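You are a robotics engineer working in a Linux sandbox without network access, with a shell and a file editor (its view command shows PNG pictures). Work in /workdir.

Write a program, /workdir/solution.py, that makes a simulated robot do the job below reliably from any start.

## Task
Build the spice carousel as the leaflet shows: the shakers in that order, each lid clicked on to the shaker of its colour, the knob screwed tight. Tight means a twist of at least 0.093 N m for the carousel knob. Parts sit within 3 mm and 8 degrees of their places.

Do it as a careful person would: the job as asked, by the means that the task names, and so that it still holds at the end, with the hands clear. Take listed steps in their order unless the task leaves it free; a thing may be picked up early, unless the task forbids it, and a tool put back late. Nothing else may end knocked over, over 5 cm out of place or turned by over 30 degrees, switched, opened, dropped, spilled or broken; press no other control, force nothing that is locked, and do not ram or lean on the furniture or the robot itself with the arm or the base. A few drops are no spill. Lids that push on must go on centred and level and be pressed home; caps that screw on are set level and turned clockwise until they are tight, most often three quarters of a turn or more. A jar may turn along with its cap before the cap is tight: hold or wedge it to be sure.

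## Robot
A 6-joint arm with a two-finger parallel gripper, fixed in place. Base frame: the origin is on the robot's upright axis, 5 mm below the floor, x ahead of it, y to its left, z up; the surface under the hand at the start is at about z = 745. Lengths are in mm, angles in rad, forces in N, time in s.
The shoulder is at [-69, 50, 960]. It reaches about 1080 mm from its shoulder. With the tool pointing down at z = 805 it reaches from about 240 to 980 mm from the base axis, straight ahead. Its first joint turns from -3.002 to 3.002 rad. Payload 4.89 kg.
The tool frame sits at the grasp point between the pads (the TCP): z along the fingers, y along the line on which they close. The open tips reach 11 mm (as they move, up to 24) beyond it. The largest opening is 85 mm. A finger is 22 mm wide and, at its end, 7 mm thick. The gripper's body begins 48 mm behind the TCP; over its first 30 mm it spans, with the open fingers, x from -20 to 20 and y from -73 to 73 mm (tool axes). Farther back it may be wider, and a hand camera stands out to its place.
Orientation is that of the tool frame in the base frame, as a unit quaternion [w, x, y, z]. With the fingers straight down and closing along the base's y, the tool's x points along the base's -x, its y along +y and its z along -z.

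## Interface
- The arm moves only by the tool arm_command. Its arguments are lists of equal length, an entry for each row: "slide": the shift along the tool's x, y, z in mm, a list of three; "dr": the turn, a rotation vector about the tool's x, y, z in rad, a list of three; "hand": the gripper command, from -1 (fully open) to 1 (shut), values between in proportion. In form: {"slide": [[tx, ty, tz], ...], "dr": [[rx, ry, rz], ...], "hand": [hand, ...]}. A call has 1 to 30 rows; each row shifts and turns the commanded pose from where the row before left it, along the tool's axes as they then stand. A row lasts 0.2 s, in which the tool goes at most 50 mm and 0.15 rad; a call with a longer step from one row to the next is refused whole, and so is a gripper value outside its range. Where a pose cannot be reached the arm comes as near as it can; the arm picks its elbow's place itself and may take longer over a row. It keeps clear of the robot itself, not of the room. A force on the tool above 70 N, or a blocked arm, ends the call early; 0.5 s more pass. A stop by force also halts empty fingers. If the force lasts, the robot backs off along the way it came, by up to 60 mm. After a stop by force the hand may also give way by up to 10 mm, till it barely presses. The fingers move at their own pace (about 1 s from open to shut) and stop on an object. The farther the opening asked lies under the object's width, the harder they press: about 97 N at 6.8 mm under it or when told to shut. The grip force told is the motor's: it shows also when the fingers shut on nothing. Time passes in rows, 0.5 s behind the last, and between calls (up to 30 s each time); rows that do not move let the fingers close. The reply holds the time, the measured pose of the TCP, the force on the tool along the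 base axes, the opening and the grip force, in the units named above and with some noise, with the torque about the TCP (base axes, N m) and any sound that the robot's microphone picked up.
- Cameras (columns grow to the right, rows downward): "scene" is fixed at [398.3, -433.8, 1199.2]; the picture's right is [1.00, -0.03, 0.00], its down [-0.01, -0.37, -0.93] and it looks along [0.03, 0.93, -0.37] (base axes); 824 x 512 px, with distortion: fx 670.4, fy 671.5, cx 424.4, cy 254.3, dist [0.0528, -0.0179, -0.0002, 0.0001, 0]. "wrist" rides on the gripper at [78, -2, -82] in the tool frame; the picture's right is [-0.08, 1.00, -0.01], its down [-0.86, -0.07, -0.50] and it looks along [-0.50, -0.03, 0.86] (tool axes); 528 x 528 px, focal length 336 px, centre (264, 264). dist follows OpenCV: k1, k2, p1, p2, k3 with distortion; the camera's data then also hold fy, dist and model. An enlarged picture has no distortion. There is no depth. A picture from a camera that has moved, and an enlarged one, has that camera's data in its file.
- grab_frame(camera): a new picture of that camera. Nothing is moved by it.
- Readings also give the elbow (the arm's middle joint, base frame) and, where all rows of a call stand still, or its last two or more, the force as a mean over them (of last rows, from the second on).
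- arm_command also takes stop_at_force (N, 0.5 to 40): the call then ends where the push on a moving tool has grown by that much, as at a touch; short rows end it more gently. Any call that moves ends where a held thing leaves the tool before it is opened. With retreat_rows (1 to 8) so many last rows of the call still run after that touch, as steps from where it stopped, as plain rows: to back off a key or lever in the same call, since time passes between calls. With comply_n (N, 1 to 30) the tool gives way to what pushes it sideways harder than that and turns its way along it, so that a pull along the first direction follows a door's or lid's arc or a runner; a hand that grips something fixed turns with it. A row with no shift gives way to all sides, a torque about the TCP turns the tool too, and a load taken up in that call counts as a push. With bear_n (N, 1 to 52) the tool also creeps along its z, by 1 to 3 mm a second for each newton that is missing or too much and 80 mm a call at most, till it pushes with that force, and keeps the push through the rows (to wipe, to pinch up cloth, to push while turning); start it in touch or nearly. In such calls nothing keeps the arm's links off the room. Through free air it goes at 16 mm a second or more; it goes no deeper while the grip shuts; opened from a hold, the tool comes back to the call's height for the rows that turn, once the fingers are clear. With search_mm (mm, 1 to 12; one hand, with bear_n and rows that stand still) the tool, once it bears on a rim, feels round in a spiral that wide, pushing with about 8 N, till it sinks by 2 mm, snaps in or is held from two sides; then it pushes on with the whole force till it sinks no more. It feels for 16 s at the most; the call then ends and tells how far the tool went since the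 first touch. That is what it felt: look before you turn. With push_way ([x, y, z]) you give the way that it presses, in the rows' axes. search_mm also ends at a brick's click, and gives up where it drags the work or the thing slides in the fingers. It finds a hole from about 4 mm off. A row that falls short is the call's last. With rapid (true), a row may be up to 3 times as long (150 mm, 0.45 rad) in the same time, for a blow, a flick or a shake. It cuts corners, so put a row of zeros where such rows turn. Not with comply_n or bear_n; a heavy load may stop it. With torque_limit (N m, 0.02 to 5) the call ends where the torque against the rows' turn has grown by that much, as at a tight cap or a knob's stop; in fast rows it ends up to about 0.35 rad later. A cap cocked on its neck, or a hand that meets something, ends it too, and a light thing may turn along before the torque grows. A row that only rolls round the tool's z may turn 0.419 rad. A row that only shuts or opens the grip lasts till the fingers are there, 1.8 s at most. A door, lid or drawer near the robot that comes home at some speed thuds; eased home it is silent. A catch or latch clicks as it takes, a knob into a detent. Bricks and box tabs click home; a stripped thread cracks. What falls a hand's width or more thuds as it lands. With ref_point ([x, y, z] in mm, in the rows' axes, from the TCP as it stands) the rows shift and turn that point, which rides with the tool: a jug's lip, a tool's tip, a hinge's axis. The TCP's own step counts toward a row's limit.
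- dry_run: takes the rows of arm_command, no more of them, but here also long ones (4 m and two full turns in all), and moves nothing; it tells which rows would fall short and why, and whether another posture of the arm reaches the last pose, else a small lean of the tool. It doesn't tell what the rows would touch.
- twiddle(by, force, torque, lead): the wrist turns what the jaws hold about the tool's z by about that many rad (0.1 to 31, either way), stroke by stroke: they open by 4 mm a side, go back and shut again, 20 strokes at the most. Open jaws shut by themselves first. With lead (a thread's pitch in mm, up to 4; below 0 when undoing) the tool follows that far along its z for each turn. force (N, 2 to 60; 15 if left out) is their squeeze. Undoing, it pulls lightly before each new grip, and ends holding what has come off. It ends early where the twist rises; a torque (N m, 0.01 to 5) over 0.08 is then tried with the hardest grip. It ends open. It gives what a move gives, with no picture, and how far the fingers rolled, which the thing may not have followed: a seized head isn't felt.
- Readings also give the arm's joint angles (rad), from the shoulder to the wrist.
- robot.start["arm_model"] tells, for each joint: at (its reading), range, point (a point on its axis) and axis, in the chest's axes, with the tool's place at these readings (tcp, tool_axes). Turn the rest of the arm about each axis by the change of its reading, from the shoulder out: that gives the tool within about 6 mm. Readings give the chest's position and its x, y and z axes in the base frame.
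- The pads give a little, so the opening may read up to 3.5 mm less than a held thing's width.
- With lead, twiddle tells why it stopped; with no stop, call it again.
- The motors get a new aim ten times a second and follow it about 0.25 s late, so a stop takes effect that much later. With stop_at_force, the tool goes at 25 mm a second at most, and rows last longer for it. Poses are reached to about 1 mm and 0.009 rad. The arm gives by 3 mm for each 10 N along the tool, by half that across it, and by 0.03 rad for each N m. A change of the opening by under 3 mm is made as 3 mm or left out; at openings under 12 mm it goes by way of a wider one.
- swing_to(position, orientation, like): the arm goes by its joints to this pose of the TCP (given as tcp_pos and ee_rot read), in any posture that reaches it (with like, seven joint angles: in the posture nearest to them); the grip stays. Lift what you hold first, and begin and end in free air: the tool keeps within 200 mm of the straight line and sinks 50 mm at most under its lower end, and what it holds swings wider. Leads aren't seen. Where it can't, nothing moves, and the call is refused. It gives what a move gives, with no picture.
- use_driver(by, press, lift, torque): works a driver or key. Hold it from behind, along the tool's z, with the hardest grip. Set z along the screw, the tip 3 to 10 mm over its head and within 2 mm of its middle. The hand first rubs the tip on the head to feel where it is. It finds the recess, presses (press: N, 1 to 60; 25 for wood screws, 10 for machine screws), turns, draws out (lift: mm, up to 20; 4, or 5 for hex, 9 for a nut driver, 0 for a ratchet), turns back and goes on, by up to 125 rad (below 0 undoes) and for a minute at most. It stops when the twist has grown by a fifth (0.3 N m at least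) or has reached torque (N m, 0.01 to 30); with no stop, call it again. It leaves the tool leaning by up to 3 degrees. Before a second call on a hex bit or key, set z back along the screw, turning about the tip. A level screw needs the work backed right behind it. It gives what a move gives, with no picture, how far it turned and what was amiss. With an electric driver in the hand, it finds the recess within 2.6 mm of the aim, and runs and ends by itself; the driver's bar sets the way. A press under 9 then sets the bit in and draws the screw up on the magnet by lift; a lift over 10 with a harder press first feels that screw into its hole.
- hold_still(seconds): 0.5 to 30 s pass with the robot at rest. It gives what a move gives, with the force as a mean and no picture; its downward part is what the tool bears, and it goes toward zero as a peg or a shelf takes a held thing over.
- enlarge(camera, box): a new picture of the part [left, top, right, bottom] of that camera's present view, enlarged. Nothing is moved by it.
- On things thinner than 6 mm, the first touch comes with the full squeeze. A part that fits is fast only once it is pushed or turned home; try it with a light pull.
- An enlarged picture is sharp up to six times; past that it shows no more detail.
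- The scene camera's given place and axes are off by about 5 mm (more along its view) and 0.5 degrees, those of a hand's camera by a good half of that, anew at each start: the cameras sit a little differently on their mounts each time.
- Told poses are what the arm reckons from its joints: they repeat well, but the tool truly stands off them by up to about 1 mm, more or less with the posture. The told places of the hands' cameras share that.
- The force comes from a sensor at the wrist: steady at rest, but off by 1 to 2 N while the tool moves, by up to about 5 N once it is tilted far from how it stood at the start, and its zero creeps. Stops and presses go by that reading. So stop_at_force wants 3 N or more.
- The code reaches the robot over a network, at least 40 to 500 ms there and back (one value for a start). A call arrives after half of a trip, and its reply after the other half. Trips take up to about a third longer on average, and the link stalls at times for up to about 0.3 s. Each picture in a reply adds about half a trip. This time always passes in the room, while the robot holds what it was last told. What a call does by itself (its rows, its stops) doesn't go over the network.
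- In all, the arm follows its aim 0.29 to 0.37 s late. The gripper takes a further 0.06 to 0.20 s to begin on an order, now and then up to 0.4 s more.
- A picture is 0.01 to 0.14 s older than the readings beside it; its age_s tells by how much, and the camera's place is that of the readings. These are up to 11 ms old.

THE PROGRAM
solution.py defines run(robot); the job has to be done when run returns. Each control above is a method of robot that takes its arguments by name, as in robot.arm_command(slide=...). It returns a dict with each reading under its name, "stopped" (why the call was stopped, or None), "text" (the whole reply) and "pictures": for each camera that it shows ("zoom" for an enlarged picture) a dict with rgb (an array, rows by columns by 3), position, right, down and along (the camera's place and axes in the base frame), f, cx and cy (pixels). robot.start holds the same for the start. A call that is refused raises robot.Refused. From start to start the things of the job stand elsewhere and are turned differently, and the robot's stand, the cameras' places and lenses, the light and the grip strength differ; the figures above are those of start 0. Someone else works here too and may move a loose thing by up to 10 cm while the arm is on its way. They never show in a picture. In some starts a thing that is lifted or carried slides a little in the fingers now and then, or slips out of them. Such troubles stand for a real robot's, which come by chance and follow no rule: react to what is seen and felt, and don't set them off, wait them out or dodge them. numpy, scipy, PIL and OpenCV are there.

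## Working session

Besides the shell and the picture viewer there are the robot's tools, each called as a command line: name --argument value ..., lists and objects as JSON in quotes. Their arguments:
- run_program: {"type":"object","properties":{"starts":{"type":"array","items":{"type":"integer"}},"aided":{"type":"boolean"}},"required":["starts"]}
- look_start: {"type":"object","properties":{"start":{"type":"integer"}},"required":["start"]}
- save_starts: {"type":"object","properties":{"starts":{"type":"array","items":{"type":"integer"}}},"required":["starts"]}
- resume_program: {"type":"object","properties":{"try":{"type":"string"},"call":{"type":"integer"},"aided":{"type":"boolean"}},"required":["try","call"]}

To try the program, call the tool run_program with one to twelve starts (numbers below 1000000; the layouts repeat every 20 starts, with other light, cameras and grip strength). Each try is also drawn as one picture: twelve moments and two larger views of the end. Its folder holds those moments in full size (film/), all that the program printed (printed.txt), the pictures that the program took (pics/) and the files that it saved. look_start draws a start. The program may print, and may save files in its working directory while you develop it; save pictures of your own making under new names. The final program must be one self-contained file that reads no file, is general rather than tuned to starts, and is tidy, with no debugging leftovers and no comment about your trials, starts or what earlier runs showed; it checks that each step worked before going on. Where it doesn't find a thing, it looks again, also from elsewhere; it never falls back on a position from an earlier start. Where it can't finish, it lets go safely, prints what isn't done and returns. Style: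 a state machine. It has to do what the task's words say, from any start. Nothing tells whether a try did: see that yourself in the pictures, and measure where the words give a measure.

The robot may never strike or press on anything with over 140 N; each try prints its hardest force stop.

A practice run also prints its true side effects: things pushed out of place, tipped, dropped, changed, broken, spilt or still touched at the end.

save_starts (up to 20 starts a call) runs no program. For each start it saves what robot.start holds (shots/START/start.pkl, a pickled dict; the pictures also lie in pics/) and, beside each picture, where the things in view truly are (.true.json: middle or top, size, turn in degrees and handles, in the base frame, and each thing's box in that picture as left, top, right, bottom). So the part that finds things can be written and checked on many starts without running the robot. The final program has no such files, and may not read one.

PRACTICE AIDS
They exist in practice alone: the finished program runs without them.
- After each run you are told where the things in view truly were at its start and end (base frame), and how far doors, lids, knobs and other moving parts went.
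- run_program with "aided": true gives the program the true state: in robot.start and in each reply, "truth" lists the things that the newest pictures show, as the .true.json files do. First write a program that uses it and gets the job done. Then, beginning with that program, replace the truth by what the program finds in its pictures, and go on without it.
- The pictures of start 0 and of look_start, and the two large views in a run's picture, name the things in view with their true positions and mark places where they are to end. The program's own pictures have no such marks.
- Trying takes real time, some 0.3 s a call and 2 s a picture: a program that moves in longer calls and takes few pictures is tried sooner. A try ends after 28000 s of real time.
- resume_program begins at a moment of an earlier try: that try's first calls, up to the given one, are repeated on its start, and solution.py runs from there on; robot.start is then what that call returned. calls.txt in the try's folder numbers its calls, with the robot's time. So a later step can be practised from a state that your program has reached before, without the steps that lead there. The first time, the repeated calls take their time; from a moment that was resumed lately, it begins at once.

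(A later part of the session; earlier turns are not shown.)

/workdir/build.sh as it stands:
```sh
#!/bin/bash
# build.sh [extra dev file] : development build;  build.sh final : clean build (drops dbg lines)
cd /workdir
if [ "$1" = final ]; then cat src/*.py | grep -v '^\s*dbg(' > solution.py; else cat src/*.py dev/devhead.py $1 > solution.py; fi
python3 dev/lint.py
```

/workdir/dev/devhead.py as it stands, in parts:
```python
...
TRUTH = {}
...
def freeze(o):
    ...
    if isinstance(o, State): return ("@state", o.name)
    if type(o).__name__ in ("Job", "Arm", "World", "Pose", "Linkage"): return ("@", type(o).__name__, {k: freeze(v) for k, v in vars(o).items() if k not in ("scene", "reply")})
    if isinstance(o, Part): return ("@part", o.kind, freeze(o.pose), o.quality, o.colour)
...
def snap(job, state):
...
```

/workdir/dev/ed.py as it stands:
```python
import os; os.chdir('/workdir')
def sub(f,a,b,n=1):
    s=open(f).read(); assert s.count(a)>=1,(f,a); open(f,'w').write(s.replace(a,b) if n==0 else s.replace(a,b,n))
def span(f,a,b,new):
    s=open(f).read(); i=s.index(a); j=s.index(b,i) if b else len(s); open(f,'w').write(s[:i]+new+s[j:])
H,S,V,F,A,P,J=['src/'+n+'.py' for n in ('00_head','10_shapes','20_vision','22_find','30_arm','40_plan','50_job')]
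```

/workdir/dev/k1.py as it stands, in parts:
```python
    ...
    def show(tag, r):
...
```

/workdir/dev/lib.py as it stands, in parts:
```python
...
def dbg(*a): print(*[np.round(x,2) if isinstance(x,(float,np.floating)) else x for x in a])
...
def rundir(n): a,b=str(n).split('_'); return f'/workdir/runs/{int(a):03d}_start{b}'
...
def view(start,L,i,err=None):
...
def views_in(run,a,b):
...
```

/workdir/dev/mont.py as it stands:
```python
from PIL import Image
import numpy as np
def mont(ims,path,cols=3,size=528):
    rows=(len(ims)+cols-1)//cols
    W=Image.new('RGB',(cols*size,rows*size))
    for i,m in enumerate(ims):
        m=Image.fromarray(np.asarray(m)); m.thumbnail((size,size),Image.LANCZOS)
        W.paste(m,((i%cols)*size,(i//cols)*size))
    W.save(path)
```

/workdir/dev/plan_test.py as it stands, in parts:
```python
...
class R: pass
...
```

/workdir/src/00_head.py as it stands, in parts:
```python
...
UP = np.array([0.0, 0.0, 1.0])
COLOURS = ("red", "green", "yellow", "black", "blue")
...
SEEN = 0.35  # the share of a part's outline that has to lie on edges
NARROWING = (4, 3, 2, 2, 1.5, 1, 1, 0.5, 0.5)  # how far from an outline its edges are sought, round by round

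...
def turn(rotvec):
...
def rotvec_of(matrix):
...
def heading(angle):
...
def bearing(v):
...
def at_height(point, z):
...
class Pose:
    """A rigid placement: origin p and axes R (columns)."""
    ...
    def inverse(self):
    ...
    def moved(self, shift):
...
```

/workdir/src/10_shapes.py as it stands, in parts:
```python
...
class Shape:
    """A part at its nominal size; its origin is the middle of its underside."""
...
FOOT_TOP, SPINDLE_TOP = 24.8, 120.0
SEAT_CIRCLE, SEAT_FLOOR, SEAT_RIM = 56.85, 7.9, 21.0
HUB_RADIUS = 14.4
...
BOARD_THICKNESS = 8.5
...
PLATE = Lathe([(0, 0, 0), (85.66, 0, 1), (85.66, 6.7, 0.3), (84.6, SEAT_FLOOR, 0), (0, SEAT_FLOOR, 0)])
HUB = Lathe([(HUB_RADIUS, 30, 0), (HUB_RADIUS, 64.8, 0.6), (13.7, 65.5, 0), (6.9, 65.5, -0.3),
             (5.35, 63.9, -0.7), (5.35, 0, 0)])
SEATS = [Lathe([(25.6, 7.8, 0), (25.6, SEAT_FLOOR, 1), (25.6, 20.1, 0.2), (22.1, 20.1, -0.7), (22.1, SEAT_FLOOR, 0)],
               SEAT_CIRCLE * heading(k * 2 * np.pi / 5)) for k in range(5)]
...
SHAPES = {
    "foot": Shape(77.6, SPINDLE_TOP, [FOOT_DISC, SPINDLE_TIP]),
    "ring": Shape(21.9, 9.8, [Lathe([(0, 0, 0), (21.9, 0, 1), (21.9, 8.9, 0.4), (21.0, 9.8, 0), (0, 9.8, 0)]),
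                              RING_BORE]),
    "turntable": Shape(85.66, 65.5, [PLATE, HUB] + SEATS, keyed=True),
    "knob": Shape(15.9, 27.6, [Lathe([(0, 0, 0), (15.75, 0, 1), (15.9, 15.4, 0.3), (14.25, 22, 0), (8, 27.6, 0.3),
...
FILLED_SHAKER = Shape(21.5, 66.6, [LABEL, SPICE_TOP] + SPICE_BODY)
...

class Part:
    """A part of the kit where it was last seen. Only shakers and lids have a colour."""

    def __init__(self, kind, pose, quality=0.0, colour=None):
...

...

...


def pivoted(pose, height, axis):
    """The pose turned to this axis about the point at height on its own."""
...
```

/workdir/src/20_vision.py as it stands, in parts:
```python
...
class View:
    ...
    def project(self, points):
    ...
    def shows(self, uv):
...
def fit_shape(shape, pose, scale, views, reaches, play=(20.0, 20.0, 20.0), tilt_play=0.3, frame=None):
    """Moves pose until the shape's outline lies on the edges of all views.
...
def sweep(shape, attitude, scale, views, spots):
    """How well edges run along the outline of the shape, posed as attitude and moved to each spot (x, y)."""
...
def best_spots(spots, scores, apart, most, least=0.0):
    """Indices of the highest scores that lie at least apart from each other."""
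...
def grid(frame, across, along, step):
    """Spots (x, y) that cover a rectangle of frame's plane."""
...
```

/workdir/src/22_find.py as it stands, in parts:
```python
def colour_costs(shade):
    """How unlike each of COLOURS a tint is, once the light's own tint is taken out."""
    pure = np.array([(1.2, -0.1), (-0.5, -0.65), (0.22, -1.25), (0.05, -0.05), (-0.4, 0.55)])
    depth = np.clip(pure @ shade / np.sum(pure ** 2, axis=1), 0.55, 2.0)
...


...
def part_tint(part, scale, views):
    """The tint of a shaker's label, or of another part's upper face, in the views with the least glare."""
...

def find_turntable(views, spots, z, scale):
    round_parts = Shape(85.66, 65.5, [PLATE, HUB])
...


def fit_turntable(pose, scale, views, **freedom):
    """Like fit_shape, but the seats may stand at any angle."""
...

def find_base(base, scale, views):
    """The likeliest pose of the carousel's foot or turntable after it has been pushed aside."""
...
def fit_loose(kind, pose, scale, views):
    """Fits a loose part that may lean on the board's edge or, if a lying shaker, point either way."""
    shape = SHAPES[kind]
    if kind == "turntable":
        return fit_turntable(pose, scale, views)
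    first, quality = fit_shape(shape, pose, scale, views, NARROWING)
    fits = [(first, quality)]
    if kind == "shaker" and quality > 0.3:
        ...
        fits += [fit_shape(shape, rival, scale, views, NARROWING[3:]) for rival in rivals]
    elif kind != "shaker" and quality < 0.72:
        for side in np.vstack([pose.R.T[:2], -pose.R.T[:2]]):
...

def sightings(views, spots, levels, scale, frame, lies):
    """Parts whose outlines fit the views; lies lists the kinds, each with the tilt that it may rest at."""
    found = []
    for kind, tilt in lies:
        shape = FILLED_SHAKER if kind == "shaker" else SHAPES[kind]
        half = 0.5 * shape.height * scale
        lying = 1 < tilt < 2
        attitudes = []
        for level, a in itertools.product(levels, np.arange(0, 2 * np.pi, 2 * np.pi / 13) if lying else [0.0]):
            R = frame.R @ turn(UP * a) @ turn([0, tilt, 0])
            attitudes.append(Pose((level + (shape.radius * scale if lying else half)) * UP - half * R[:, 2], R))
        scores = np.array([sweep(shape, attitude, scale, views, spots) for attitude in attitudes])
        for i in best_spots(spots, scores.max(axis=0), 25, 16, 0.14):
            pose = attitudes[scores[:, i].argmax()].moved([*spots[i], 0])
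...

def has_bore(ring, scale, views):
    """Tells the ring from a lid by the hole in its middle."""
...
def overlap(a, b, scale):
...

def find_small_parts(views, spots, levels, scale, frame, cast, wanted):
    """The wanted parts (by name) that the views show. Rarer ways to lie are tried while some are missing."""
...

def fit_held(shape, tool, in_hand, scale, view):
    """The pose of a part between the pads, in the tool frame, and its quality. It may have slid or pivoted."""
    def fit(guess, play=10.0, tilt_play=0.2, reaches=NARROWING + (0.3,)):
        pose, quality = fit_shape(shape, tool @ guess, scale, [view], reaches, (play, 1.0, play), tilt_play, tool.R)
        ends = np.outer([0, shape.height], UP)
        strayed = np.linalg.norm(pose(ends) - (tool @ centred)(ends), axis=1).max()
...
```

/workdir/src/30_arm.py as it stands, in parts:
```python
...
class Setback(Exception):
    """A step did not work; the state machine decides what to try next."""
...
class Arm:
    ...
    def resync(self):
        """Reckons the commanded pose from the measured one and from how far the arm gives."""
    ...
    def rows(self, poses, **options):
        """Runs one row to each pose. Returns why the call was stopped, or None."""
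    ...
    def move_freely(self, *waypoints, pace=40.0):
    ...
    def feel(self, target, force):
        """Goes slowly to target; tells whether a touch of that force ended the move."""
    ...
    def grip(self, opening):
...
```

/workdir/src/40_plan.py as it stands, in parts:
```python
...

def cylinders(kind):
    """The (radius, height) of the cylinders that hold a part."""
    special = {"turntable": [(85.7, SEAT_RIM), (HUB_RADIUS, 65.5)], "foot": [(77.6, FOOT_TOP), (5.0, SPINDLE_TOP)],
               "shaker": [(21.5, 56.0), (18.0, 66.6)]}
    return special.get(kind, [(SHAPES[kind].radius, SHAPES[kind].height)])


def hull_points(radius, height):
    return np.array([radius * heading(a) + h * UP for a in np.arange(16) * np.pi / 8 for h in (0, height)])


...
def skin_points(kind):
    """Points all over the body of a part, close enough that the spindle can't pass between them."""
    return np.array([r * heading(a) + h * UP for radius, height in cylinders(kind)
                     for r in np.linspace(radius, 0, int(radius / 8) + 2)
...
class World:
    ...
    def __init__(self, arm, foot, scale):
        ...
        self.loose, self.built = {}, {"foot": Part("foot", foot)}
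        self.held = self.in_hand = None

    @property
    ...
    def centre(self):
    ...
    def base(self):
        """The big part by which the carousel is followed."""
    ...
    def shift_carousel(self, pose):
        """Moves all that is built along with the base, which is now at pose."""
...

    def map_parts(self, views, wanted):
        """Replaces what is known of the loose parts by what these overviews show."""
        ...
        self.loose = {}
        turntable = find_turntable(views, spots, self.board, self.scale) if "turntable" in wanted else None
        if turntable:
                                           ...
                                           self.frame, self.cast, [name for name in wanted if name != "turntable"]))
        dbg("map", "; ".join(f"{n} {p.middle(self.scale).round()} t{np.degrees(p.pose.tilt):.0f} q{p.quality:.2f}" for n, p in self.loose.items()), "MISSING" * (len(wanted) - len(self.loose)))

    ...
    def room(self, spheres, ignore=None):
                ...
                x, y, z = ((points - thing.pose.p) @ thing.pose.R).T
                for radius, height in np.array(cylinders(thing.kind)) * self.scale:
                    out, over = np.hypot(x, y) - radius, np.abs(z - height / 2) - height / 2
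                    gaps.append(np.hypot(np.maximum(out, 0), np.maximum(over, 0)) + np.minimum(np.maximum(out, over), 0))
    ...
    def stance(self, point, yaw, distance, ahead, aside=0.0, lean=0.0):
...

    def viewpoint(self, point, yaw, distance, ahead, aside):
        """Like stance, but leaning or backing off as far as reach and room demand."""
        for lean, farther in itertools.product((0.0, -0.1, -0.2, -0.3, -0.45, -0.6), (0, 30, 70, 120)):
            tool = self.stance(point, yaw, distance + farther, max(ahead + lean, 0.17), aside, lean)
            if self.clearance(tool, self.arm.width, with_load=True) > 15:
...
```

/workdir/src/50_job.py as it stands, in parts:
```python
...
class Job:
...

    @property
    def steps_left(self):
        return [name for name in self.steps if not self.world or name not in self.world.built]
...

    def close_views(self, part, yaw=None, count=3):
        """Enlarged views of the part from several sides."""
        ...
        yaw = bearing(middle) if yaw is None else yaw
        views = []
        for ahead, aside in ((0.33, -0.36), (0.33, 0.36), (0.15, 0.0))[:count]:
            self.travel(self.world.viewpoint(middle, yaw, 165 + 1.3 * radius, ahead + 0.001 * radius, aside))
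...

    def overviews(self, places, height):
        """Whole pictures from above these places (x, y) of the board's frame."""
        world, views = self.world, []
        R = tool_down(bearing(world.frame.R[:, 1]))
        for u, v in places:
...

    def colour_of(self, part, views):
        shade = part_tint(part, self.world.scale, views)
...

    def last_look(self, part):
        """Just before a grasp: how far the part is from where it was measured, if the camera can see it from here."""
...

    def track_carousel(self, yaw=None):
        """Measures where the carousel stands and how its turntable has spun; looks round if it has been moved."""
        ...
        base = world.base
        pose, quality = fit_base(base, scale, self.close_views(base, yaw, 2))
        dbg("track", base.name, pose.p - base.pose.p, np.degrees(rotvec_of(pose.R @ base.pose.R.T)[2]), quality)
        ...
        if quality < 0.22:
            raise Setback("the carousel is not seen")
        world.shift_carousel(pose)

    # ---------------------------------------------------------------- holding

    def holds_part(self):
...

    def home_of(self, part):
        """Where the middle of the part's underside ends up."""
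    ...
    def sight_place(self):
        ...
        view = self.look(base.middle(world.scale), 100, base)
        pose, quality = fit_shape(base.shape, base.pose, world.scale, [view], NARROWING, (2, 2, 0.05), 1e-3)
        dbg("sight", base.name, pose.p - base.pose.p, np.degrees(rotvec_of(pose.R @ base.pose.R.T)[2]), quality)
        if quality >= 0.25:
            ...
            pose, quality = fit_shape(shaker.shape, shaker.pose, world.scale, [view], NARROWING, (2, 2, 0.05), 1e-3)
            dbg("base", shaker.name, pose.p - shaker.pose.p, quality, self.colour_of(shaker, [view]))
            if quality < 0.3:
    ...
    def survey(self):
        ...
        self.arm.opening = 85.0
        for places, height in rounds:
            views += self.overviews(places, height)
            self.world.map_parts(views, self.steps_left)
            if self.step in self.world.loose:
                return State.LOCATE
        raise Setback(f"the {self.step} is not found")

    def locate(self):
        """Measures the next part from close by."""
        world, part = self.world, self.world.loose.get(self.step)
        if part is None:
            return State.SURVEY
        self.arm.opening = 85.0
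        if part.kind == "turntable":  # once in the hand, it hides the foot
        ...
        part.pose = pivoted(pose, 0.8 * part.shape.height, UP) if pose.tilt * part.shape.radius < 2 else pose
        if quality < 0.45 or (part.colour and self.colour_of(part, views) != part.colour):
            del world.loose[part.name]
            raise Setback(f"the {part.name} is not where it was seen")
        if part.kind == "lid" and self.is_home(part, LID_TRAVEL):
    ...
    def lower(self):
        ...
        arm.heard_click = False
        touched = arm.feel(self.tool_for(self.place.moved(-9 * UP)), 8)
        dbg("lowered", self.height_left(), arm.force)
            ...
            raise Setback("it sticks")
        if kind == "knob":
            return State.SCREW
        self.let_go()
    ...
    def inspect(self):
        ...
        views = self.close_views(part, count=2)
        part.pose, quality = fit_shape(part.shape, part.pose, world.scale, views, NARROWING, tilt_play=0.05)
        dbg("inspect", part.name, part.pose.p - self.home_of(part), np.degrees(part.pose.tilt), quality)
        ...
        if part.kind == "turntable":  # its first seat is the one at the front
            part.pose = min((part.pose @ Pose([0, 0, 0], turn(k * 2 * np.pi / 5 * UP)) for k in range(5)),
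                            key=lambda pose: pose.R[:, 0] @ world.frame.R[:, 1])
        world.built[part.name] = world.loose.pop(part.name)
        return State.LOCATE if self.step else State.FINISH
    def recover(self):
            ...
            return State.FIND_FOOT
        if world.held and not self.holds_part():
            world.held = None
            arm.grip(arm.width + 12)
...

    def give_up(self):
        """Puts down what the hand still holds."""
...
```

View /workdir/v/r.png

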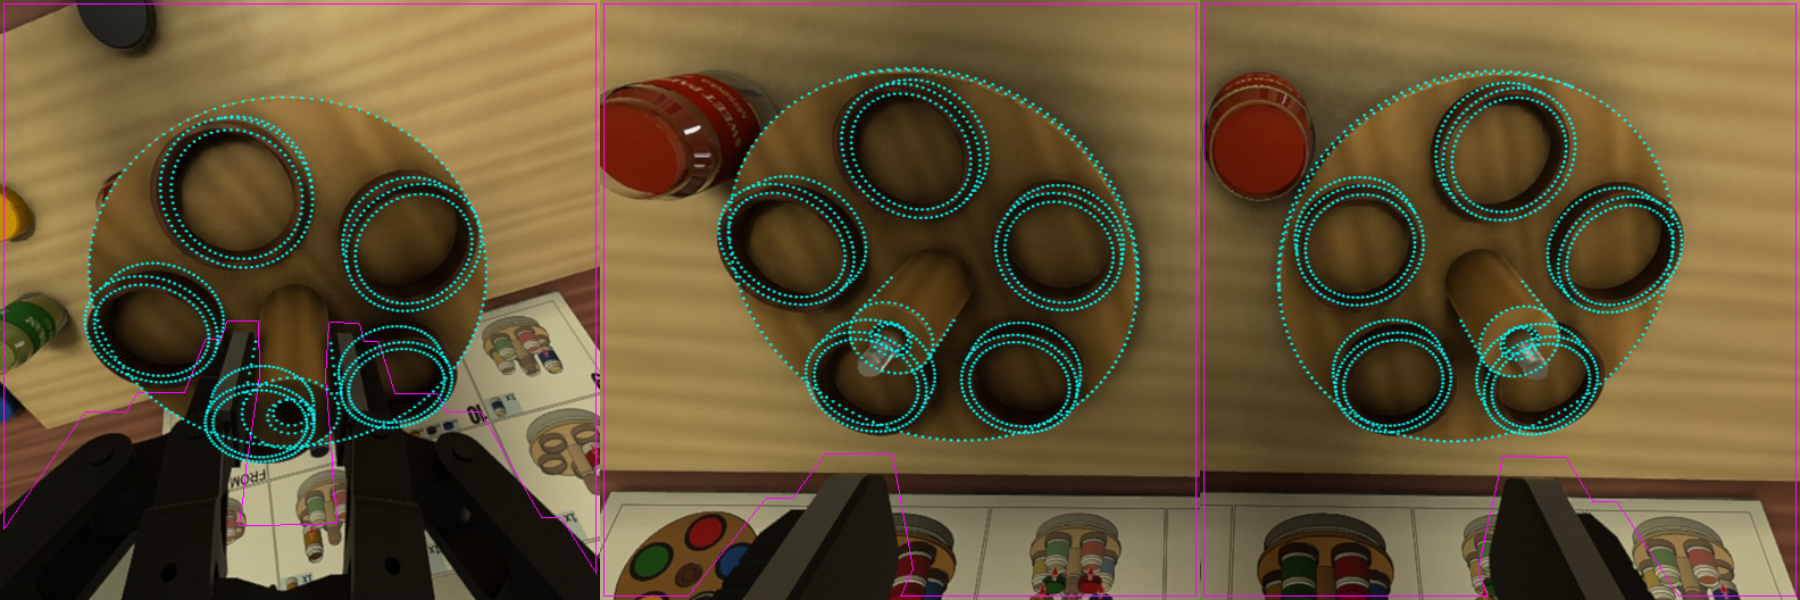

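```bash
cd /workdir && cat > /tmp/e5.py <<'EOF'
exec(open('/workdir/dev/ed.py').read())
span(F,'def find_turntable','def find_base','''def resting_poses(shape, scale, levels, tilt, frame):
    """The poses of a shape that rests at this tilt on one of the levels, with its middle over the origin."""
    half = 0.5 * shape.height * scale
    lift = half * abs(np.cos(tilt)) + shape.radius * scale * np.sin(tilt)
    turns = [frame.R @ turn(UP * yaw) @ turn([0, tilt, 0])
             for yaw in np.linspace(0, 2 * np.pi, 13 if 0 < tilt < np.pi else 1, endpoint=False)]
    return [Pose((level + lift) * UP - half * R[:, 2], R) for level in levels for R in turns]


def likely_poses(shape, attitudes, scale, views, spots, most, least):
    """The poses, each one of the attitudes on one of the spots, in which the shape best suits the views."""
    scores = np.array([sweep(shape, attitude, scale, views, spots) for attitude in attitudes])
    return [attitudes[scores[:, i].argmax()].moved([*spots[i], 0])
            for i in best_spots(spots, scores.max(axis=0), 25, most, least)]


def find_turntable(views, spots, level, scale, frame):
    """The loose turntable, lying flat or else leaning on something; None if it is not seen."""
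    round_parts, best = Shape(85.66, 65.5, [PLATE, HUB]), Part("turntable", None)
    for tilt in (0, 0.15, 0.3, 0.5, 0.75):
        attitudes = resting_poses(round_parts, scale, [level], tilt, frame)
        for guess in likely_poses(round_parts, attitudes, scale, views, spots, 3, 0.08):
            pose, quality = fit_loose("turntable", guess, scale, views)
            if quality > best.quality:
                best = Part("turntable", pose, quality)
        if best.quality > 0.4:
            break
    return best if best.quality > 0.3 else None


def fit_part(shape, pose, scale, views, reaches=NARROWING, **freedom):
    """Like fit_shape, but a turntable's seats may stand at any angle."""
    if shape.keyed:
        spun = [Pose(pose.p, pose.R @ turn(UP * a)) for a in np.arange(-0.5, 0.5, 1 / 32) * 2 * np.pi / 5]
        spun.sort(key=lambda p: -fit_shape(shape, p, scale, views, [2.0], **freedom)[1])
        return max((fit_shape(shape, p, scale, views, reaches, **freedom) for p in spun[:2]), key=lambda fit: fit[1])
    return fit_shape(shape, pose, scale, views, reaches, **freedom)


def fit_base(base, scale, views):
    """Fits the carousel's foot, or the turntable on it, near where it stood."""
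    return fit_part(base.shape, base.pose, scale, views, play=(3, 3, 1 if len(views) > 1 else 0.05), tilt_play=0.002)


''')
sub(F,'''    if kind == "turntable":
        return fit_turntable(pose, scale, views)
    first, quality = fit_shape(shape, pose, scale, views, NARROWING)
''','''    first, quality = fit_part(shape, pose, scale, views)
''')
sub(F,'''    elif kind != "shaker" and quality < 0.72:''','''    elif kind == "turntable":
        fits.append(fit_part(shape, first, scale, views))
    elif kind != "shaker" and quality < 0.72:''')
span(F,'def sightings','def has_bore','''def sightings(views, spots, levels, scale, frame, lies):
    """Parts whose outlines fit the views; lies lists the kinds, each with the tilt that it may rest at."""
    found = []
    for kind, tilt in lies:
        shape = FILLED_SHAKER if kind == "shaker" else SHAPES[kind]
        for pose in likely_poses(shape, resting_poses(shape, scale, levels, tilt, frame), scale, views, spots, 16, 0.14):
            near = [view for view in views if view.shows(view.project(pose.p))]
            if near:
                found.append(Part(kind, *fit_loose(kind, pose, scale, near)))
    return found


''')
sub(F,'''        pose, quality = fit_shape(shape, tool @ guess, scale, [view], reaches, (play, 1.0, play), tilt_play, tool.R)
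''','''        pose, quality = fit_part(shape, tool @ guess, scale, [view], reaches,
                                 play=(play, 1.0, play), tilt_play=tilt_play, frame=tool.R)
''')
sub(F,'(0.05, -0.05), (-0.4, 0.55)','(0.02, 0.0), (-0.45, 0.6)')
sub(J,'''fit_shape(base.shape, base.pose, world.scale, [view], NARROWING, (2, 2, 0.05), 1e-3)
        dbg("sight"''','''fit_base(base, world.scale, [view])
        dbg("sight"''')
sub(J,'fit_shape(part.shape, part.pose, world.scale, views, NARROWING, tilt_play=0.05)','fit_part(part.shape, part.pose, world.scale, views, tilt_play=0.05)')
span(J,'    def colour_of','    def last_look','''    def looks_right(self, part, views):
        """Whether the thing at the part's pose has the part's colour or, if that is the ring, its hole."""
        if part.kind == "ring":
            return part.pose.tilt > 1 or has_bore(part, self.world.scale, views)
        shade = part_tint(part, self.world.scale, views) if part.colour else None
        dbg("tint", part.name, None if shade is None else shade - self.world.cast)
        if shade is None:
            return not part.colour
        costs = colour_costs(shade - self.world.cast)
        return costs[COLOURS.index(part.colour)] < costs.min() + 0.2

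''')
sub(J,'(part.colour and self.colour_of(part, views) != part.colour)','not self.looks_right(part, views)')
sub(J,', quality, self.colour_of(shaker, [view]))',', quality, self.looks_right(shaker, [view]))')
sub(A,'''    @property
    def mount(self):''','''    def search(self):
        """Bears down lightly and feels round for the hole, or the pin, that the held part goes into."""
        self.rows([self.aim] * 3, bear_n=8, search_mm=3, push_way=(-self.aim.R[2]).tolist())

    @property
    def mount(self):''')
span(J,'''        touched = arm.feel(self.tool_for(self.place.moved(-9 * UP)), 8)''','''        if kind == "knob":
            return State.SCREW''','''        if self.sink() > allowed:
            self.measure_hold()  # it may have slid in the fingers
        if self.height_left() > allowed and not arm.heard_click:
            arm.search()
            self.place = Pose(at_height((arm.pose @ self.world.in_hand).p, self.place.p[2]), self.place.R)
            dbg("searched", self.height_left(), arm.force)
            arm.move_freely(arm.aim.moved(4 * UP), pace=3.0)
            arm.resync()
            if self.sink() > allowed and not arm.heard_click:
                raise Setback("it sticks")
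''')
sub(J,'''    def home_of(''','''    def sink(self):
        """Lowers the held part toward its place until it bears on something; returns the height that is left."""
        touched = self.arm.feel(self.tool_for(self.place.moved(-9 * UP)), 8)
        dbg("lowered", self.height_left(), self.arm.force)
        self.check_grip()
        if not touched and not self.arm.heard_click:
            raise Setback("its seat was not felt")
        return self.height_left()

    def home_of(''')
EOF
python3 /tmp/e5.py; ./build.sh; cat > dev/t13.py <<'EOF'
exec(open('dev/lib.py').read())
import re
for run in sys.argv[1:]:
  d=open(rundir(run)+'/dbg.txt').read().split('\n'); o=[]
  for l in d:
    m=re.match(r'\[(\d+)\] sight turntable (.*)',l)
    if m:
        c=int(m.group(1)); x=np.array([float(t) for t in re.findall(r'-?\d+\.?\d*',m.group(2))])
        j,V=views_in(run,c-1,c); v=V[0]; w=j.world; base=w.base
        j.arm.look=lambda *a: v; j.arm.pose=v.tool; j.look(None,None,base)
        t=time.time(); p,q=fit_base(base,w.scale,[v])
        o.append('%.1f/%.1f q%.2f/%.2f'%(np.degrees(rotvec_of(p.R@base.pose.R.T)[2]),x[3],q,x[4]))
  print(run,' | '.join(o),round(time.time()-t,1))
EOF
python3 dev/t13.py 14_23 14_28 14_30 14_36
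```

```text
14_23 0.1/0.1 q0.55/0.55 | -0.6/-0.6 q0.58/0.57 | -0.0/-0.0 q0.50/0.50 | 0.4/0.4 q0.53/0.52 | 0.0/0.0 q0.48/0.48 | 0.1/0.1 q0.53/0.53 | -0.4/-0.4 q0.44/0.43 | 0.2/0.1 q0.42/0.42 | -0.1/-0.1 q0.49/0.49 | 0.7/0.7 q0.46/0.46 | 0.2/0.2 q0.46/0.46 0.3
14_28 -0.0/-0.0 q0.69/0.69 | -3.5/-0.8 q0.72/0.40 | -1.5/-1.5 q0.63/0.63 | 0.8/0.8 q0.64/0.64 | 0.1/0.1 q0.62/0.62 | -0.0/-0.0 q0.64/0.64 | -0.3/-0.3 q0.55/0.55 | 0.0/-0.0 q0.53/0.53 | 1.9/1.8 q0.56/0.56 | 0.1/0.1 q0.58/0.58 | 0.2/0.2 q0.55/0.55 0.3
14_30 2.9/2.4 q0.65/0.58 | 0.3/0.3 q0.69/0.69 | 0.1/0.1 q0.57/0.57 | 0.5/0.5 q0.59/0.59 | 0.0/0.0 q0.61/0.61 | -0.0/0.0 q0.63/0.63 | -0.3/-0.3 q0.57/0.57 | -0.1/-0.1 q0.55/0.56 | 0.6/0.6 q0.54/0.54 | 0.8/0.8 q0.53/0.53 | 0.9/0.9 q0.55/0.55 0.3
14_36 -0.1/-0.1 q0.64/0.64 | -0.0/-0.0 q0.65/0.65 | -0.4/-0.4 q0.66/0.66 | -0.1/-0.1 q0.58/0.58 | 0.3/0.2 q0.53/0.53 | 0.2/0.2 q0.56/0.56 | -0.2/-0.2 q0.54/0.54 | -0.4/-0.4 q0.49/0.49 | -0.5/-0.4 q0.45/0.44 | 0.3/0.3 q0.53/0.53 | 1.0/1.0 q0.50/0.49 | 1.1/1.1 q0.45/0.45 0.3
```

```bash
cd /workdir && cat > /tmp/e6.py <<'EOF'
exec(open('/workdir/dev/ed.py').read())
span(F,'def find_small_parts','def fit_held','''def name_sightings(seen, wanted, scale):
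    """Gives the wanted names to the best of these sightings, each a part with its costs of being each colour."""
    kept = []
    for part, costs in sorted(seen, key=lambda sight: -sight[0].quality):
        if not any(overlap(part, other, scale) for other, _ in kept):
            kept.append((part, costs))
    merit = np.zeros((len(wanted), len(kept)))
    for (i, name), (j, (part, costs)) in itertools.product(enumerate(wanted), enumerate(kept)):
        *colour, kind = name.split()
        if kind == part.kind:
            cost = costs[COLOURS.index(colour[0])] if colour else 0.0
            merit[i, j] = max(part.quality - 0.3 - 0.6 * max(cost - 0.1, 0), 0)
    return {wanted[i]: Part(kept[j][0].kind, kept[j][0].pose, kept[j][0].quality, *wanted[i].split()[:-1])
            for i, j in zip(*linear_sum_assignment(-merit)) if merit[i, j] > 0}


def find_small_parts(views, spots, levels, scale, frame, cast, wanted, doubt):
    """The wanted parts (by name) that the views show. Rarer ways to lie are tried while the first is missing.

    doubt tells for a sighting how much to take off its quality.
    """
    seen, parts = [], {}
    for stage, lies in enumerate(LIES):
        unsure = {name.split()[-1] for name in (wanted if stage < 2 else wanted[:1])
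                  if name not in parts or parts[name].quality < SURE}
        for part in parts.values():
            if part.quality >= SURE:
                spots = spots[np.linalg.norm(spots - part.middle(scale)[:2], axis=1) > part.shape.radius + 12]
        lies = [(kind, tilt) for kind, tilt in lies if kind in unsure and len(spots)]
        for part in sightings(views, spots, levels, scale, frame, lies):
            near = [view for view in views if view.shows(view.project(part.middle(scale)))]
            part.quality -= doubt(part)
            if part.quality < SEEN or not near:
                continue
            if part.kind == "ring" and part.pose.tilt < 1:
                part.quality += 0.2 if has_bore(part, scale, near) else -0.2
            shade = part_tint(part, scale, near)
            if shade is not None:
                seen.append((part, colour_costs(shade - cast)))
        parts = name_sightings(seen, wanted, scale)
    return parts


''')
sub(S,'''

class Part:''','''
SMALL_KINDS = ("ring", "lid", "knob", "shaker")
LIES = ([(kind, 0) for kind in SMALL_KINDS],  # the tilts at which parts rest, from the common to the rare
        [("shaker", np.pi / 2)],
        [("knob", np.pi / 2), ("lid", np.pi / 2), ("ring", np.pi / 2), ("shaker", np.pi), ("knob", np.pi)],
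        [(kind, tilt) for kind in SMALL_KINDS for tilt in (0.4, 0.8, 1.2)] + [("shaker", 1.9), ("knob", 2.1)])


class Part:''')
sub(H,'NARROWING =','''SURE = 0.52  # with that share, no other way for the part to lie is tried
NARROWING =''')
span(P,'def cylinders','def hull_points','''def cylinders(kind):
    """Rows of (x, y, radius, height): upright cylinders that hold a part between them."""
    seats = [(*seat.centre[:2], 25.6, SEAT_RIM) for seat in SEATS]
    special = {"turntable": [(0, 0, 85.7, SEAT_FLOOR), (0, 0, HUB_RADIUS, 65.5)] + seats,
               "foot": [(0, 0, 77.6, FOOT_TOP), (0, 0, 5.0, SPINDLE_TOP)],
               "shaker": [(0, 0, 21.5, 56.0), (0, 0, 18.0, 66.6)]}
    return np.array(special.get(kind, [(0, 0, SHAPES[kind].radius, SHAPES[kind].height)]))


''')
sub(P,'r * heading(a) + h * UP for radius, height in cylinders(kind)','r * heading(a) + (x, y, h) for x, y, radius, height in cylinders(kind)')
sub(P,'''                for radius, height in np.array(cylinders(thing.kind)) * self.scale:
                    out, over = np.hypot(x, y) - radius,''','''                for x0, y0, radius, height in cylinders(thing.kind) * self.scale:
                    out, over = np.hypot(x - x0, y - y0) - radius,''')
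sub(P,'''        self.held = self.in_hand = None
''','''        self.mistaken = []  # sightings that did not hold from close by
        self.held = self.in_hand = None
''')
span(P,'''        turntable = find_turntable(''','''        dbg("map"''','''        if "turntable" in wanted:
            turntable = find_turntable(views, spots, self.board, self.scale, self.frame)
            if turntable:
                self.loose["turntable"] = turntable
                spots = spots[np.linalg.norm(spots - turntable.pose.p[:2], axis=1) > 88]
        self.loose.update(find_small_parts(views, spots, (self.board, self.board - BOARD_THICKNESS), self.scale, self.frame,
                                           self.cast, [name for name in wanted if name != "turntable"], self.doubt))
''')
sub(P,'''    def map_parts(''','''    def match_shakers(self, views):
        """The turntable looks the same every fifth of a turn; the shakers on it tell how it really stands."""
        def misfit(pose):
            total = 0.1 * np.linalg.norm(pose.R - self.base.pose.R)
            for shaker in (part for part in self.built.values() if part.kind == "shaker"):
                guess = pose @ self.base.pose.inverse() @ shaker.pose
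                seen = Part("shaker", *fit_shape(shaker.shape, guess, self.scale, views, (2, 1), (1, 1, 1), 1e-3))
                shade = part_tint(seen, self.scale, views)
                cost = 0.5 if shade is None else colour_costs(shade - self.cast)[COLOURS.index(shaker.colour)]
                total += min(cost, 0.7) - seen.quality
            return total

        dbg("match", np.array([misfit(pose) for pose in fifths(self.base.pose)]))
        self.shift_carousel(min(fifths(self.base.pose), key=misfit))

    def doubt(self, part):
        """How much speaks against a sighting: a like part is built in there, or one was sought there in vain."""
        def count(others):
            return sum(other.kind == part.kind and np.linalg.norm(other.middle(self.scale) - part.middle(self.scale)) < 11
                       for other in others)

        return count(self.built.values()) + 0.12 * count(self.mistaken)

    def search_carousel(self, views, name, home):
        """Looks in these views of the carousel for a part that has fallen on to it, perhaps right into its home."""
        spots = grid(Pose(self.centre), (-104, 105), (-104, 105), 2.0)
        if name == "turntable":
            found = [find_turntable(views, spots, level, self.scale, self.frame) for level in (home[2], self.board)]
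        else:
            tops = [thing.pose.p[2] + self.scale * cylinders(thing.kind)[:, 3] for thing in self.built.values()]
            levels = np.concatenate([[home[2] + 2], *tops])
            levels = levels[best_spots(levels[:, None], np.ones(len(levels)), 4, 12)]
            found = find_small_parts(views, spots, levels, self.scale, self.frame, self.cast, [name], self.doubt).values()
        dbg("on carousel", [(p.middle(self.scale).round(), round(np.degrees(p.pose.tilt)), round(p.quality, 2)) for p in found if p])
        for part in found:
            if part and (name not in self.loose or part.quality > self.loose[name].quality):
                self.loose[name] = part

    def map_parts(''')
sub(S,'''def pivoted(''','''def fifths(pose):
    """The five poses in which a turntable at pose looks the same."""
    return [pose @ Pose([0, 0, 0], turn(k * 2 * np.pi / 5 * UP)) for k in range(5)]


def pivoted(''')
span(J,'''            part.pose = min((part.pose @''','''        world.built[part.name] =''','''            part.pose = min(fifths(part.pose), key=lambda pose: pose.R[:, 0] @ world.frame.R[:, 1])
''')
span(J,'''        for places, height in rounds:''','''    def locate''','''        for places, height in rounds:
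            views += self.overviews(places, height)
            world.map_parts(views, self.steps_left)
            if self.step not in world.loose or world.loose[self.step].quality < SURE - 0.1 * (self.step == "turntable"):
                *colour, kind = self.step.split()
                self.track_carousel()
                world.search_carousel(self.close_views(world.base, masked=False), self.step,
                                      self.home_of(Part(kind, None, 0.0, *colour)))
            if self.step in world.loose:
                return State.LOCATE
        raise Setback(f"the {self.step} is not found")

''')
sub(J,'''        views = []
        rounds =''','''        world, views = self.world, []
        rounds =''')
sub(J,'''            del world.loose[part.name]
            raise Setback(f"the {part.name} is not where it was seen")''','''            world.mistaken.append(world.loose.pop(part.name))
            raise Setback(f"the {part.name} is not where it was seen")''')
span(J,'    def close_views','    def overviews','''    def close_views(self, part, count=3, masked=True):
        """Enlarged views of the part from several sides; masked, they leave out the shakers that stand before it."""
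        middle = part.middle(self.world.scale)
        radius = np.hypot(part.shape.radius, part.shape.height / 2) + (12 if masked else 30)
        views = []
        for ahead, aside in ((0.33, -0.36), (0.33, 0.36), (0.15, 0.0))[:count]:
            self.travel(self.world.viewpoint(middle, 165 + 1.3 * radius, ahead + 0.001 * radius, aside))
            views.append(self.look(middle, radius, part if masked else None))
        return views

''')
sub(P,'def viewpoint(self, point, yaw, distance','def viewpoint(self, point, distance')
sub(P,'self.stance(point, yaw, distance + farther','self.stance(point, bearing(point), distance + farther')
sub(J,'def track_carousel(self, yaw=None):','def track_carousel(self):')
sub(J,'self.close_views(base, yaw, 2)','self.close_views(base, 2)',0)
sub(J,'''            raise Setback("the carousel is not seen")
        world.shift_carousel(pose)
''','''            raise Setback("the carousel is not seen")
        world.shift_carousel(pose)
        if any(part.kind == "shaker" for part in world.built.values()):
            world.match_shakers(self.close_views(base, 2, masked=False))
''')
span(J,'''        if world.held and not self.holds_part():
            world.held = None''','''    def give_up''','''        lost = bool(world.held) and not self.holds_part()
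        if lost:
            world.held = None
            arm.grip(arm.width + 12)
        elif world.held and failed[-1] is State.SCREW:
            self.let_go()
        self.rise()
        if self.seats is None:
            return State.READ_LEAFLET
        if world.held and (world.held.quality < SEEN or len(failed) % 2 == 0):
            return State.SET_DOWN
        if lost or (world.held and world.held.kind != "turntable"):
            self.track_carousel()
        return State.CARRY if world.held else State.LOCATE

''')
EOF
python3 /tmp/e6.py; cat > dev/x1.py <<'EOF'

def flip_test(job):
    world = job.world
    for name in ("yellow lid", "black lid", "blue lid", "knob"):
        job.steps = ["foot", name]
        for attempt in range(3):
            try:
                job.locate()
                part = world.loose[name]
                if attempt == 0:
                    part.pose = pivoted(part.pose, part.shape.height * world.scale / 2, -part.pose.axis)
                elif part.pose.tilt < 0.5:
                    break
                if job.pick() is State.SET_DOWN:
                    job.set_down()
            except (Setback, KeyError) as e:
                dbg("FLIP FAIL", name, e)
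                world.held = None; job.arm.grip(85); job.rise()
                break
        dbg("TRUTH", {k: (t["centre"], t["tilt"]) for k, t in TRUTH.items() if k.endswith(name.split()[-1]) and (name == "knob" or k.startswith(name.split()[0]))})

class Dev(Job):
    done = set()
    def carry(self):
        s = super().carry()
        off = {"ring": (2.5, 0), "turntable": (-1.5, 2.3), "knob": (0, -2), "red shaker": (2, 2), "green shaker": (-1.5, 0), "red lid": (-2, 0), "green lid": (2.5, 2)}.get(self.step)
        if off and self.step not in self.done:
            self.done.add(self.step)
            self.place = self.place.moved([*off, 0]); self.arm.move_freely(self.arm.aim.moved([*off, 0]))
        return s
    def survey(self):
        s = super().survey()
        if self.flip:
            steps = list(self.steps)
            flip_test(self)
            self.steps = steps
            dbg("STATE", "SURVEY", self.step, self.arm.reply["clock"], snap(self, State.SURVEY))
            super().survey()
            return State.DONE
        return s

def devrun(robot):
    job = Dev(robot)
    job.flip = TRUTH.get("carousel knob", {"centre": [0, 0]})["centre"][0] > 400
    job.run()
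EOF
./build.sh dev/x1.py; python3 dev/plan_test.py drops 60 | tail -12; grep -h -o '"name": "carousel knob"[^}]*' shots/{4,5,7,8,11,15,19}/pics/*scene*.true.json | cut -c1-90
```

```text
NO ATTR self.done 1915
NO ATTR self.done 1916
11 red lid 180 [-11. 111.   7.] r 756 X 0.2s
11 knob 90 [129.  34.  15.] r 700 X 0.1s
('shaker', 0) {'.0': 2}
('shaker', 90) {'.1': 6, '.2': 4}
('shaker', 180) {'.2': 3}
('lid', 0) {'.0': 6}
('lid', 180) {'X0': 1, '.2': 5}
('knob', 0) {'.0': 1}
('ring', 0) {'.0': 3}
('knob', 90) {'.1': 1, 'X0': 1}
0.7036659717559814
"name": "carousel knob", "centre": [537.0, 209.0, 754.0], "size": [31.0, 31.0, 27.0], "yaw
"name": "carousel knob", "centre": [122.0, 649.0, 756.0], "size": [32.0, 32.0, 28.0], "yaw
"name": "carousel knob", "centre": [52.0, 654.0, 763.0], "size": [30.0, 30.0, 26.0], "yaw"
"name": "carousel knob", "centre": [232.0, 612.0, 757.0], "size": [32.0, 32.0, 28.0], "yaw
"name": "carousel knob", "centre": [503.0, 211.0, 772.0], "size": [31.0, 31.0, 27.0], "yaw
"name": "carousel knob", "centre": [530.0, 231.0, 767.0], "size": [30.0, 30.0, 26.0], "yaw
"name": "carousel knob", "centre": [492.0, 136.0, 764.0], "size": [31.0, 31.0, 27.0], "yaw
```

run_program --starts '[24,31,25,27]' --aided true

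```text
start 24: the program ran to its end; ended at 0 s after 0 calls; force stops 0; side effects: none; picture: runs/015_start24/film.png
truly, at the start (base frame, mm): bearing ring middle [461.0, -114.0, 743.0], turned -20.0 degrees; spice turntable middle [639.0, 134.0, 773.0], turned -51.0 degrees; red paprika shaker middle [468.0, -322.0, 773.0], turned -145.0 degrees; green marjoram shaker middle [585.0, -184.0, 773.0], turned -131.0 degrees; yellow caraway shaker middle [548.0, -415.0, 765.0], turned 63.0 degrees; black pepper shaker middle [695.0, -255.0, 773.0], turned -157.0 degrees; blue garlic shaker middle [530.0, -44.0, 773.0], turned 114.0 degrees; red shaker lid middle [608.0, -286.0, 748.0], turned -72.0 degrees; green shaker lid middle [717.0, -358.0, 748.0], turned 51.0 degrees; yellow shaker lid middle [497.0, 161.0, 746.0], turned 110.0 degrees; black shaker lid middle [468.0, -221.0, 748.0], turned 125.0 degrees; blue shaker lid middle [526.0, -140.0, 748.0], turned 43.0 degrees; carousel knob middle [537.0, 209.0, 754.0], turned 126.0 degrees
truly, at the end (base frame, mm): bearing ring middle [461.0, -114.0, 743.0], turned -20.0 degrees; spice turntable middle [639.0, 134.0, 773.0], turned -51.0 degrees; red paprika shaker middle [468.0, -322.0, 773.0], turned -145.0 degrees; green marjoram shaker middle [585.0, -184.0, 773.0], turned -131.0 degrees; yellow caraway shaker middle [548.0, -415.0, 765.0], turned 63.0 degrees; black pepper shaker middle [695.0, -255.0, 773.0], turned -157.0 degrees; blue garlic shaker middle [530.0, -44.0, 773.0], turned 114.0 degrees; red shaker lid middle [608.0, -286.0, 748.0], turned -72.0 degrees; green shaker lid middle [717.0, -358.0, 748.0], turned 51.0 degrees; yellow shaker lid middle [497.0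, 161.0, 746.0], turned 110.0 degrees; black shaker lid middle [468.0, -221.0, 748.0], turned 125.0 degrees; blue shaker lid middle [526.0, -140.0, 748.0], turned 43.0 degrees; carousel knob middle [537.0, 209.0, 754.0], turned 126.0 degrees
CRASH

start 31: the program ran to its end; ended at 0 s after 0 calls; force stops 0; side effects: none; picture: runs/015_start31/film.png
truly, at the start (base frame, mm): bearing ring middle [505.0, 70.0, 763.0], turned -130.0 degrees; spice turntable middle [652.0, 241.0, 790.0], turned 158.0 degrees; red paprika shaker middle [460.0, -233.0, 782.0], turned 169.0 degrees; green marjoram shaker middle [538.0, -250.0, 790.0], turned -142.0 degrees; yellow caraway shaker middle [650.0, -168.0, 790.0], turned -138.0 degrees; black pepper shaker middle [616.0, -309.0, 790.0], turned -76.0 degrees; blue garlic shaker middle [541.0, -128.0, 790.0], turned -169.0 degrees; red shaker lid middle [629.0, -253.0, 765.0], turned 55.0 degrees; green shaker lid middle [696.0, -298.0, 765.0], turned -43.0 degrees; yellow shaker lid middle [475.0, -70.0, 765.0], turned -82.0 degrees; black shaker lid middle [714.0, -207.0, 765.0], turned -40.0 degrees; blue shaker lid middle [561.0, -379.0, 763.0], turned -138.0 degrees; carousel knob middle [503.0, 211.0, 772.0], turned 38.0 degrees
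truly, at the end (base frame, mm): bearing ring middle [505.0, 70.0, 763.0], turned -130.0 degrees; spice turntable middle [652.0, 241.0, 790.0], turned 158.0 degrees; red paprika shaker middle [460.0, -233.0, 782.0], turned 169.0 degrees; green marjoram shaker middle [538.0, -250.0, 790.0], turned -142.0 degrees; yellow caraway shaker middle [650.0, -168.0, 790.0], turned -138.0 degrees; black pepper shaker middle [616.0, -309.0, 790.0], turned -76.0 degrees; blue garlic shaker middle [541.0, -128.0, 790.0], turned -169.0 degrees; red shaker lid middle [629.0, -253.0, 765.0], turned 55.0 degrees; green shaker lid middle [696.0, -298.0, 765.0], turned -43.0 degrees; yellow shaker lid middle [475.0, -70.0, 765.0], turned -82.0 degrees; black shaker lid middle [714.0, -207.0, 765.0], turned -40.0 degrees; blue shaker lid middle [561.0, -379.0, 763.0], turned -138.0 degrees; carousel knob middle [503.0, 211.0, 772.0], turned 38.0 degrees
CRASH

start 25: the program ran to its end; ended at 0 s after 0 calls; force stops 0; side effects: none; picture: runs/015_start25/film.png
truly, at the start (base frame, mm): bearing ring middle [209.0, 562.0, 747.0], turned -52.0 degrees; spice turntable middle [296.0, 759.0, 775.0], turned 144.0 degrees; red paprika shaker middle [435.0, 333.0, 775.0], turned 100.0 degrees; green marjoram shaker middle [523.0, 470.0, 775.0], turned -71.0 degrees; yellow caraway shaker middle [648.0, 436.0, 775.0], turned 100.0 degrees; black pepper shaker middle [714.0, 484.0, 767.0], turned 80.0 degrees; blue garlic shaker middle [337.0, 434.0, 775.0], turned -47.0 degrees; red shaker lid middle [594.0, 521.0, 749.0], turned 38.0 degrees; green shaker lid middle [441.0, 411.0, 749.0], turned 92.0 degrees; yellow shaker lid middle [237.0, 508.0, 749.0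], turned -17.0 degrees; black shaker lid middle [549.0, 227.0, 749.0], turned -3.0 degrees; blue shaker lid middle [678.0, 303.0, 747.0], turned 162.0 degrees; carousel knob middle [122.0, 649.0, 756.0], turned -23.0 degrees
truly, at the end (base frame, mm): bearing ring middle [209.0, 562.0, 747.0], turned -52.0 degrees; spice turntable middle [296.0, 759.0, 775.0], turned 144.0 degrees; red paprika shaker middle [435.0, 333.0, 775.0], turned 100.0 degrees; green marjoram shaker middle [523.0, 470.0, 775.0], turned -71.0 degrees; yellow caraway shaker middle [648.0, 436.0, 775.0], turned 100.0 degrees; black pepper shaker middle [714.0, 484.0, 767.0], turned 80.0 degrees; blue garlic shaker middle [337.0, 434.0, 775.0], turned -47.0 degrees; red shaker lid middle [594.0, 521.0, 749.0], turned 38.0 degrees; green shaker lid middle [441.0, 411.0, 749.0], turned 92.0 degrees; yellow shaker lid middle [237.0, 508.0, 749.0], turned -17.0 degrees; black shaker lid middle [549.0, 227.0, 749.0], turned -3.0 degrees; blue shaker lid middle [678.0, 303.0, 747.0], turned 162.0 degrees; carousel knob middle [122.0, 649.0, 756.0], turned -23.0 degrees
CRASH

start 27: the program ran to its end; ended at 0 s after 0 calls; force stops 0; side effects: none; picture: runs/015_start27/film.png
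truly, at the start (base frame, mm): bearing ring middle [329.0, 329.0, 751.0], turned 170.0 degrees; spice turntable middle [225.0, 691.0, 781.0], turned 108.0 degrees; red paprika shaker middle [654.0, 313.0, 773.0], turned -134.0 degrees; green marjoram shaker middle [673.0, 457.0, 782.0], turned -39.0 degrees; yellow caraway shaker middle [259.0, 430.0, 782.0], turned -86.0 degrees; black pepper shaker middle [508.0, 285.0, 782.0], turned -127.0 degrees; blue garlic shaker middle [437.0, 392.0, 782.0], turned 82.0 degrees; red shaker lid middle [549.0, 521.0, 757.0], turned 140.0 degrees; green shaker lid middle [568.0, 289.0, 757.0], turned -136.0 degrees; yellow shaker lid middle [425.0, 270.0, 757.0], turned -110.0 degrees; black shaker lid middle [476.0, 236.0, 757.0], turned -41.0 degrees; blue shaker lid middle [556.0, 362.0, 757.0], turned 4.0 degrees; carousel knob middle [52.0, 654.0, 763.0], turned -136.0 degrees
truly, at the end (base frame, mm): bearing ring middle [329.0, 329.0, 751.0], turned 170.0 degrees; spice turntable middle [225.0, 691.0, 781.0], turned 108.0 degrees; red paprika shaker middle [654.0, 313.0, 773.0], turned -134.0 degrees; green marjoram shaker middle [673.0, 457.0, 782.0], turned -39.0 degrees; yellow caraway shaker middle [259.0, 430.0, 782.0], turned -86.0 degrees; black pepper shaker middle [508.0, 285.0, 782.0], turned -127.0 degrees; blue garlic shaker middle [437.0, 392.0, 782.0], turned 82.0 degrees; red shaker lid middle [549.0, 521.0, 757.0], turned 140.0 degrees; green shaker lid middle [568.0, 289.0, 757.0], turned -136.0 degrees; yellow shaker lid middle [425.0, 270.0, 757.0], turned -110.0 degrees; black shaker lid middle [476.0, 236.0, 757.0], turned -41.0 degrees; blue shaker lid middle [556.0, 362.0, 757.0], turned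 4.0 degrees; carousel knob middle [52.0, 654.0, 763.0], turned -136.0 degrees
CRASH
```

```bash
cd /workdir && grep -v "^ " runs/015_start24/dbg.txt | cut -c1-200 | tail -4; head -8 runs/015_start24/dbg.txt | cut -c1-160
```

```text
[0] Traceback (most recent call last):
TypeError: Spy.__getattr__.<locals>.f() takes 0 positional arguments but 1 was given

[0] real 0.02 cpu 0.31
[0] Traceback (most recent call last):
  File "solution.py", line 1882, in run
    (globals().get("devrun") or _run)(Spy(robot))
    ~~~~~~~~~~~~~~~~~~~~~~~~~~~~~~~~~^^^^^^^^^^^^
  File "solution.py", line 1933, in devrun
    job.run()
    ~~~~~~~^^
  File "solution.py", line 1328, in run
```

```bash
cd /workdir && python3 - <<'EOF'
exec(open('/workdir/dev/ed.py').read())
sub('dev/devhead.py','''    if type(o).__name__ in ("Job", "Arm", "World", "Pose", "Linkage"): return ("@", type(o).__name__,''','''    if type(o).__name__ in ("Dev", "Job", "Arm", "World", "Pose", "Linkage"): return ("@", type(o).__name__.replace("Dev", "Job"),''')
EOF
./build.sh dev/x1.py
```

```text
NO ATTR self.done 1915
NO ATTR self.done 1916
```

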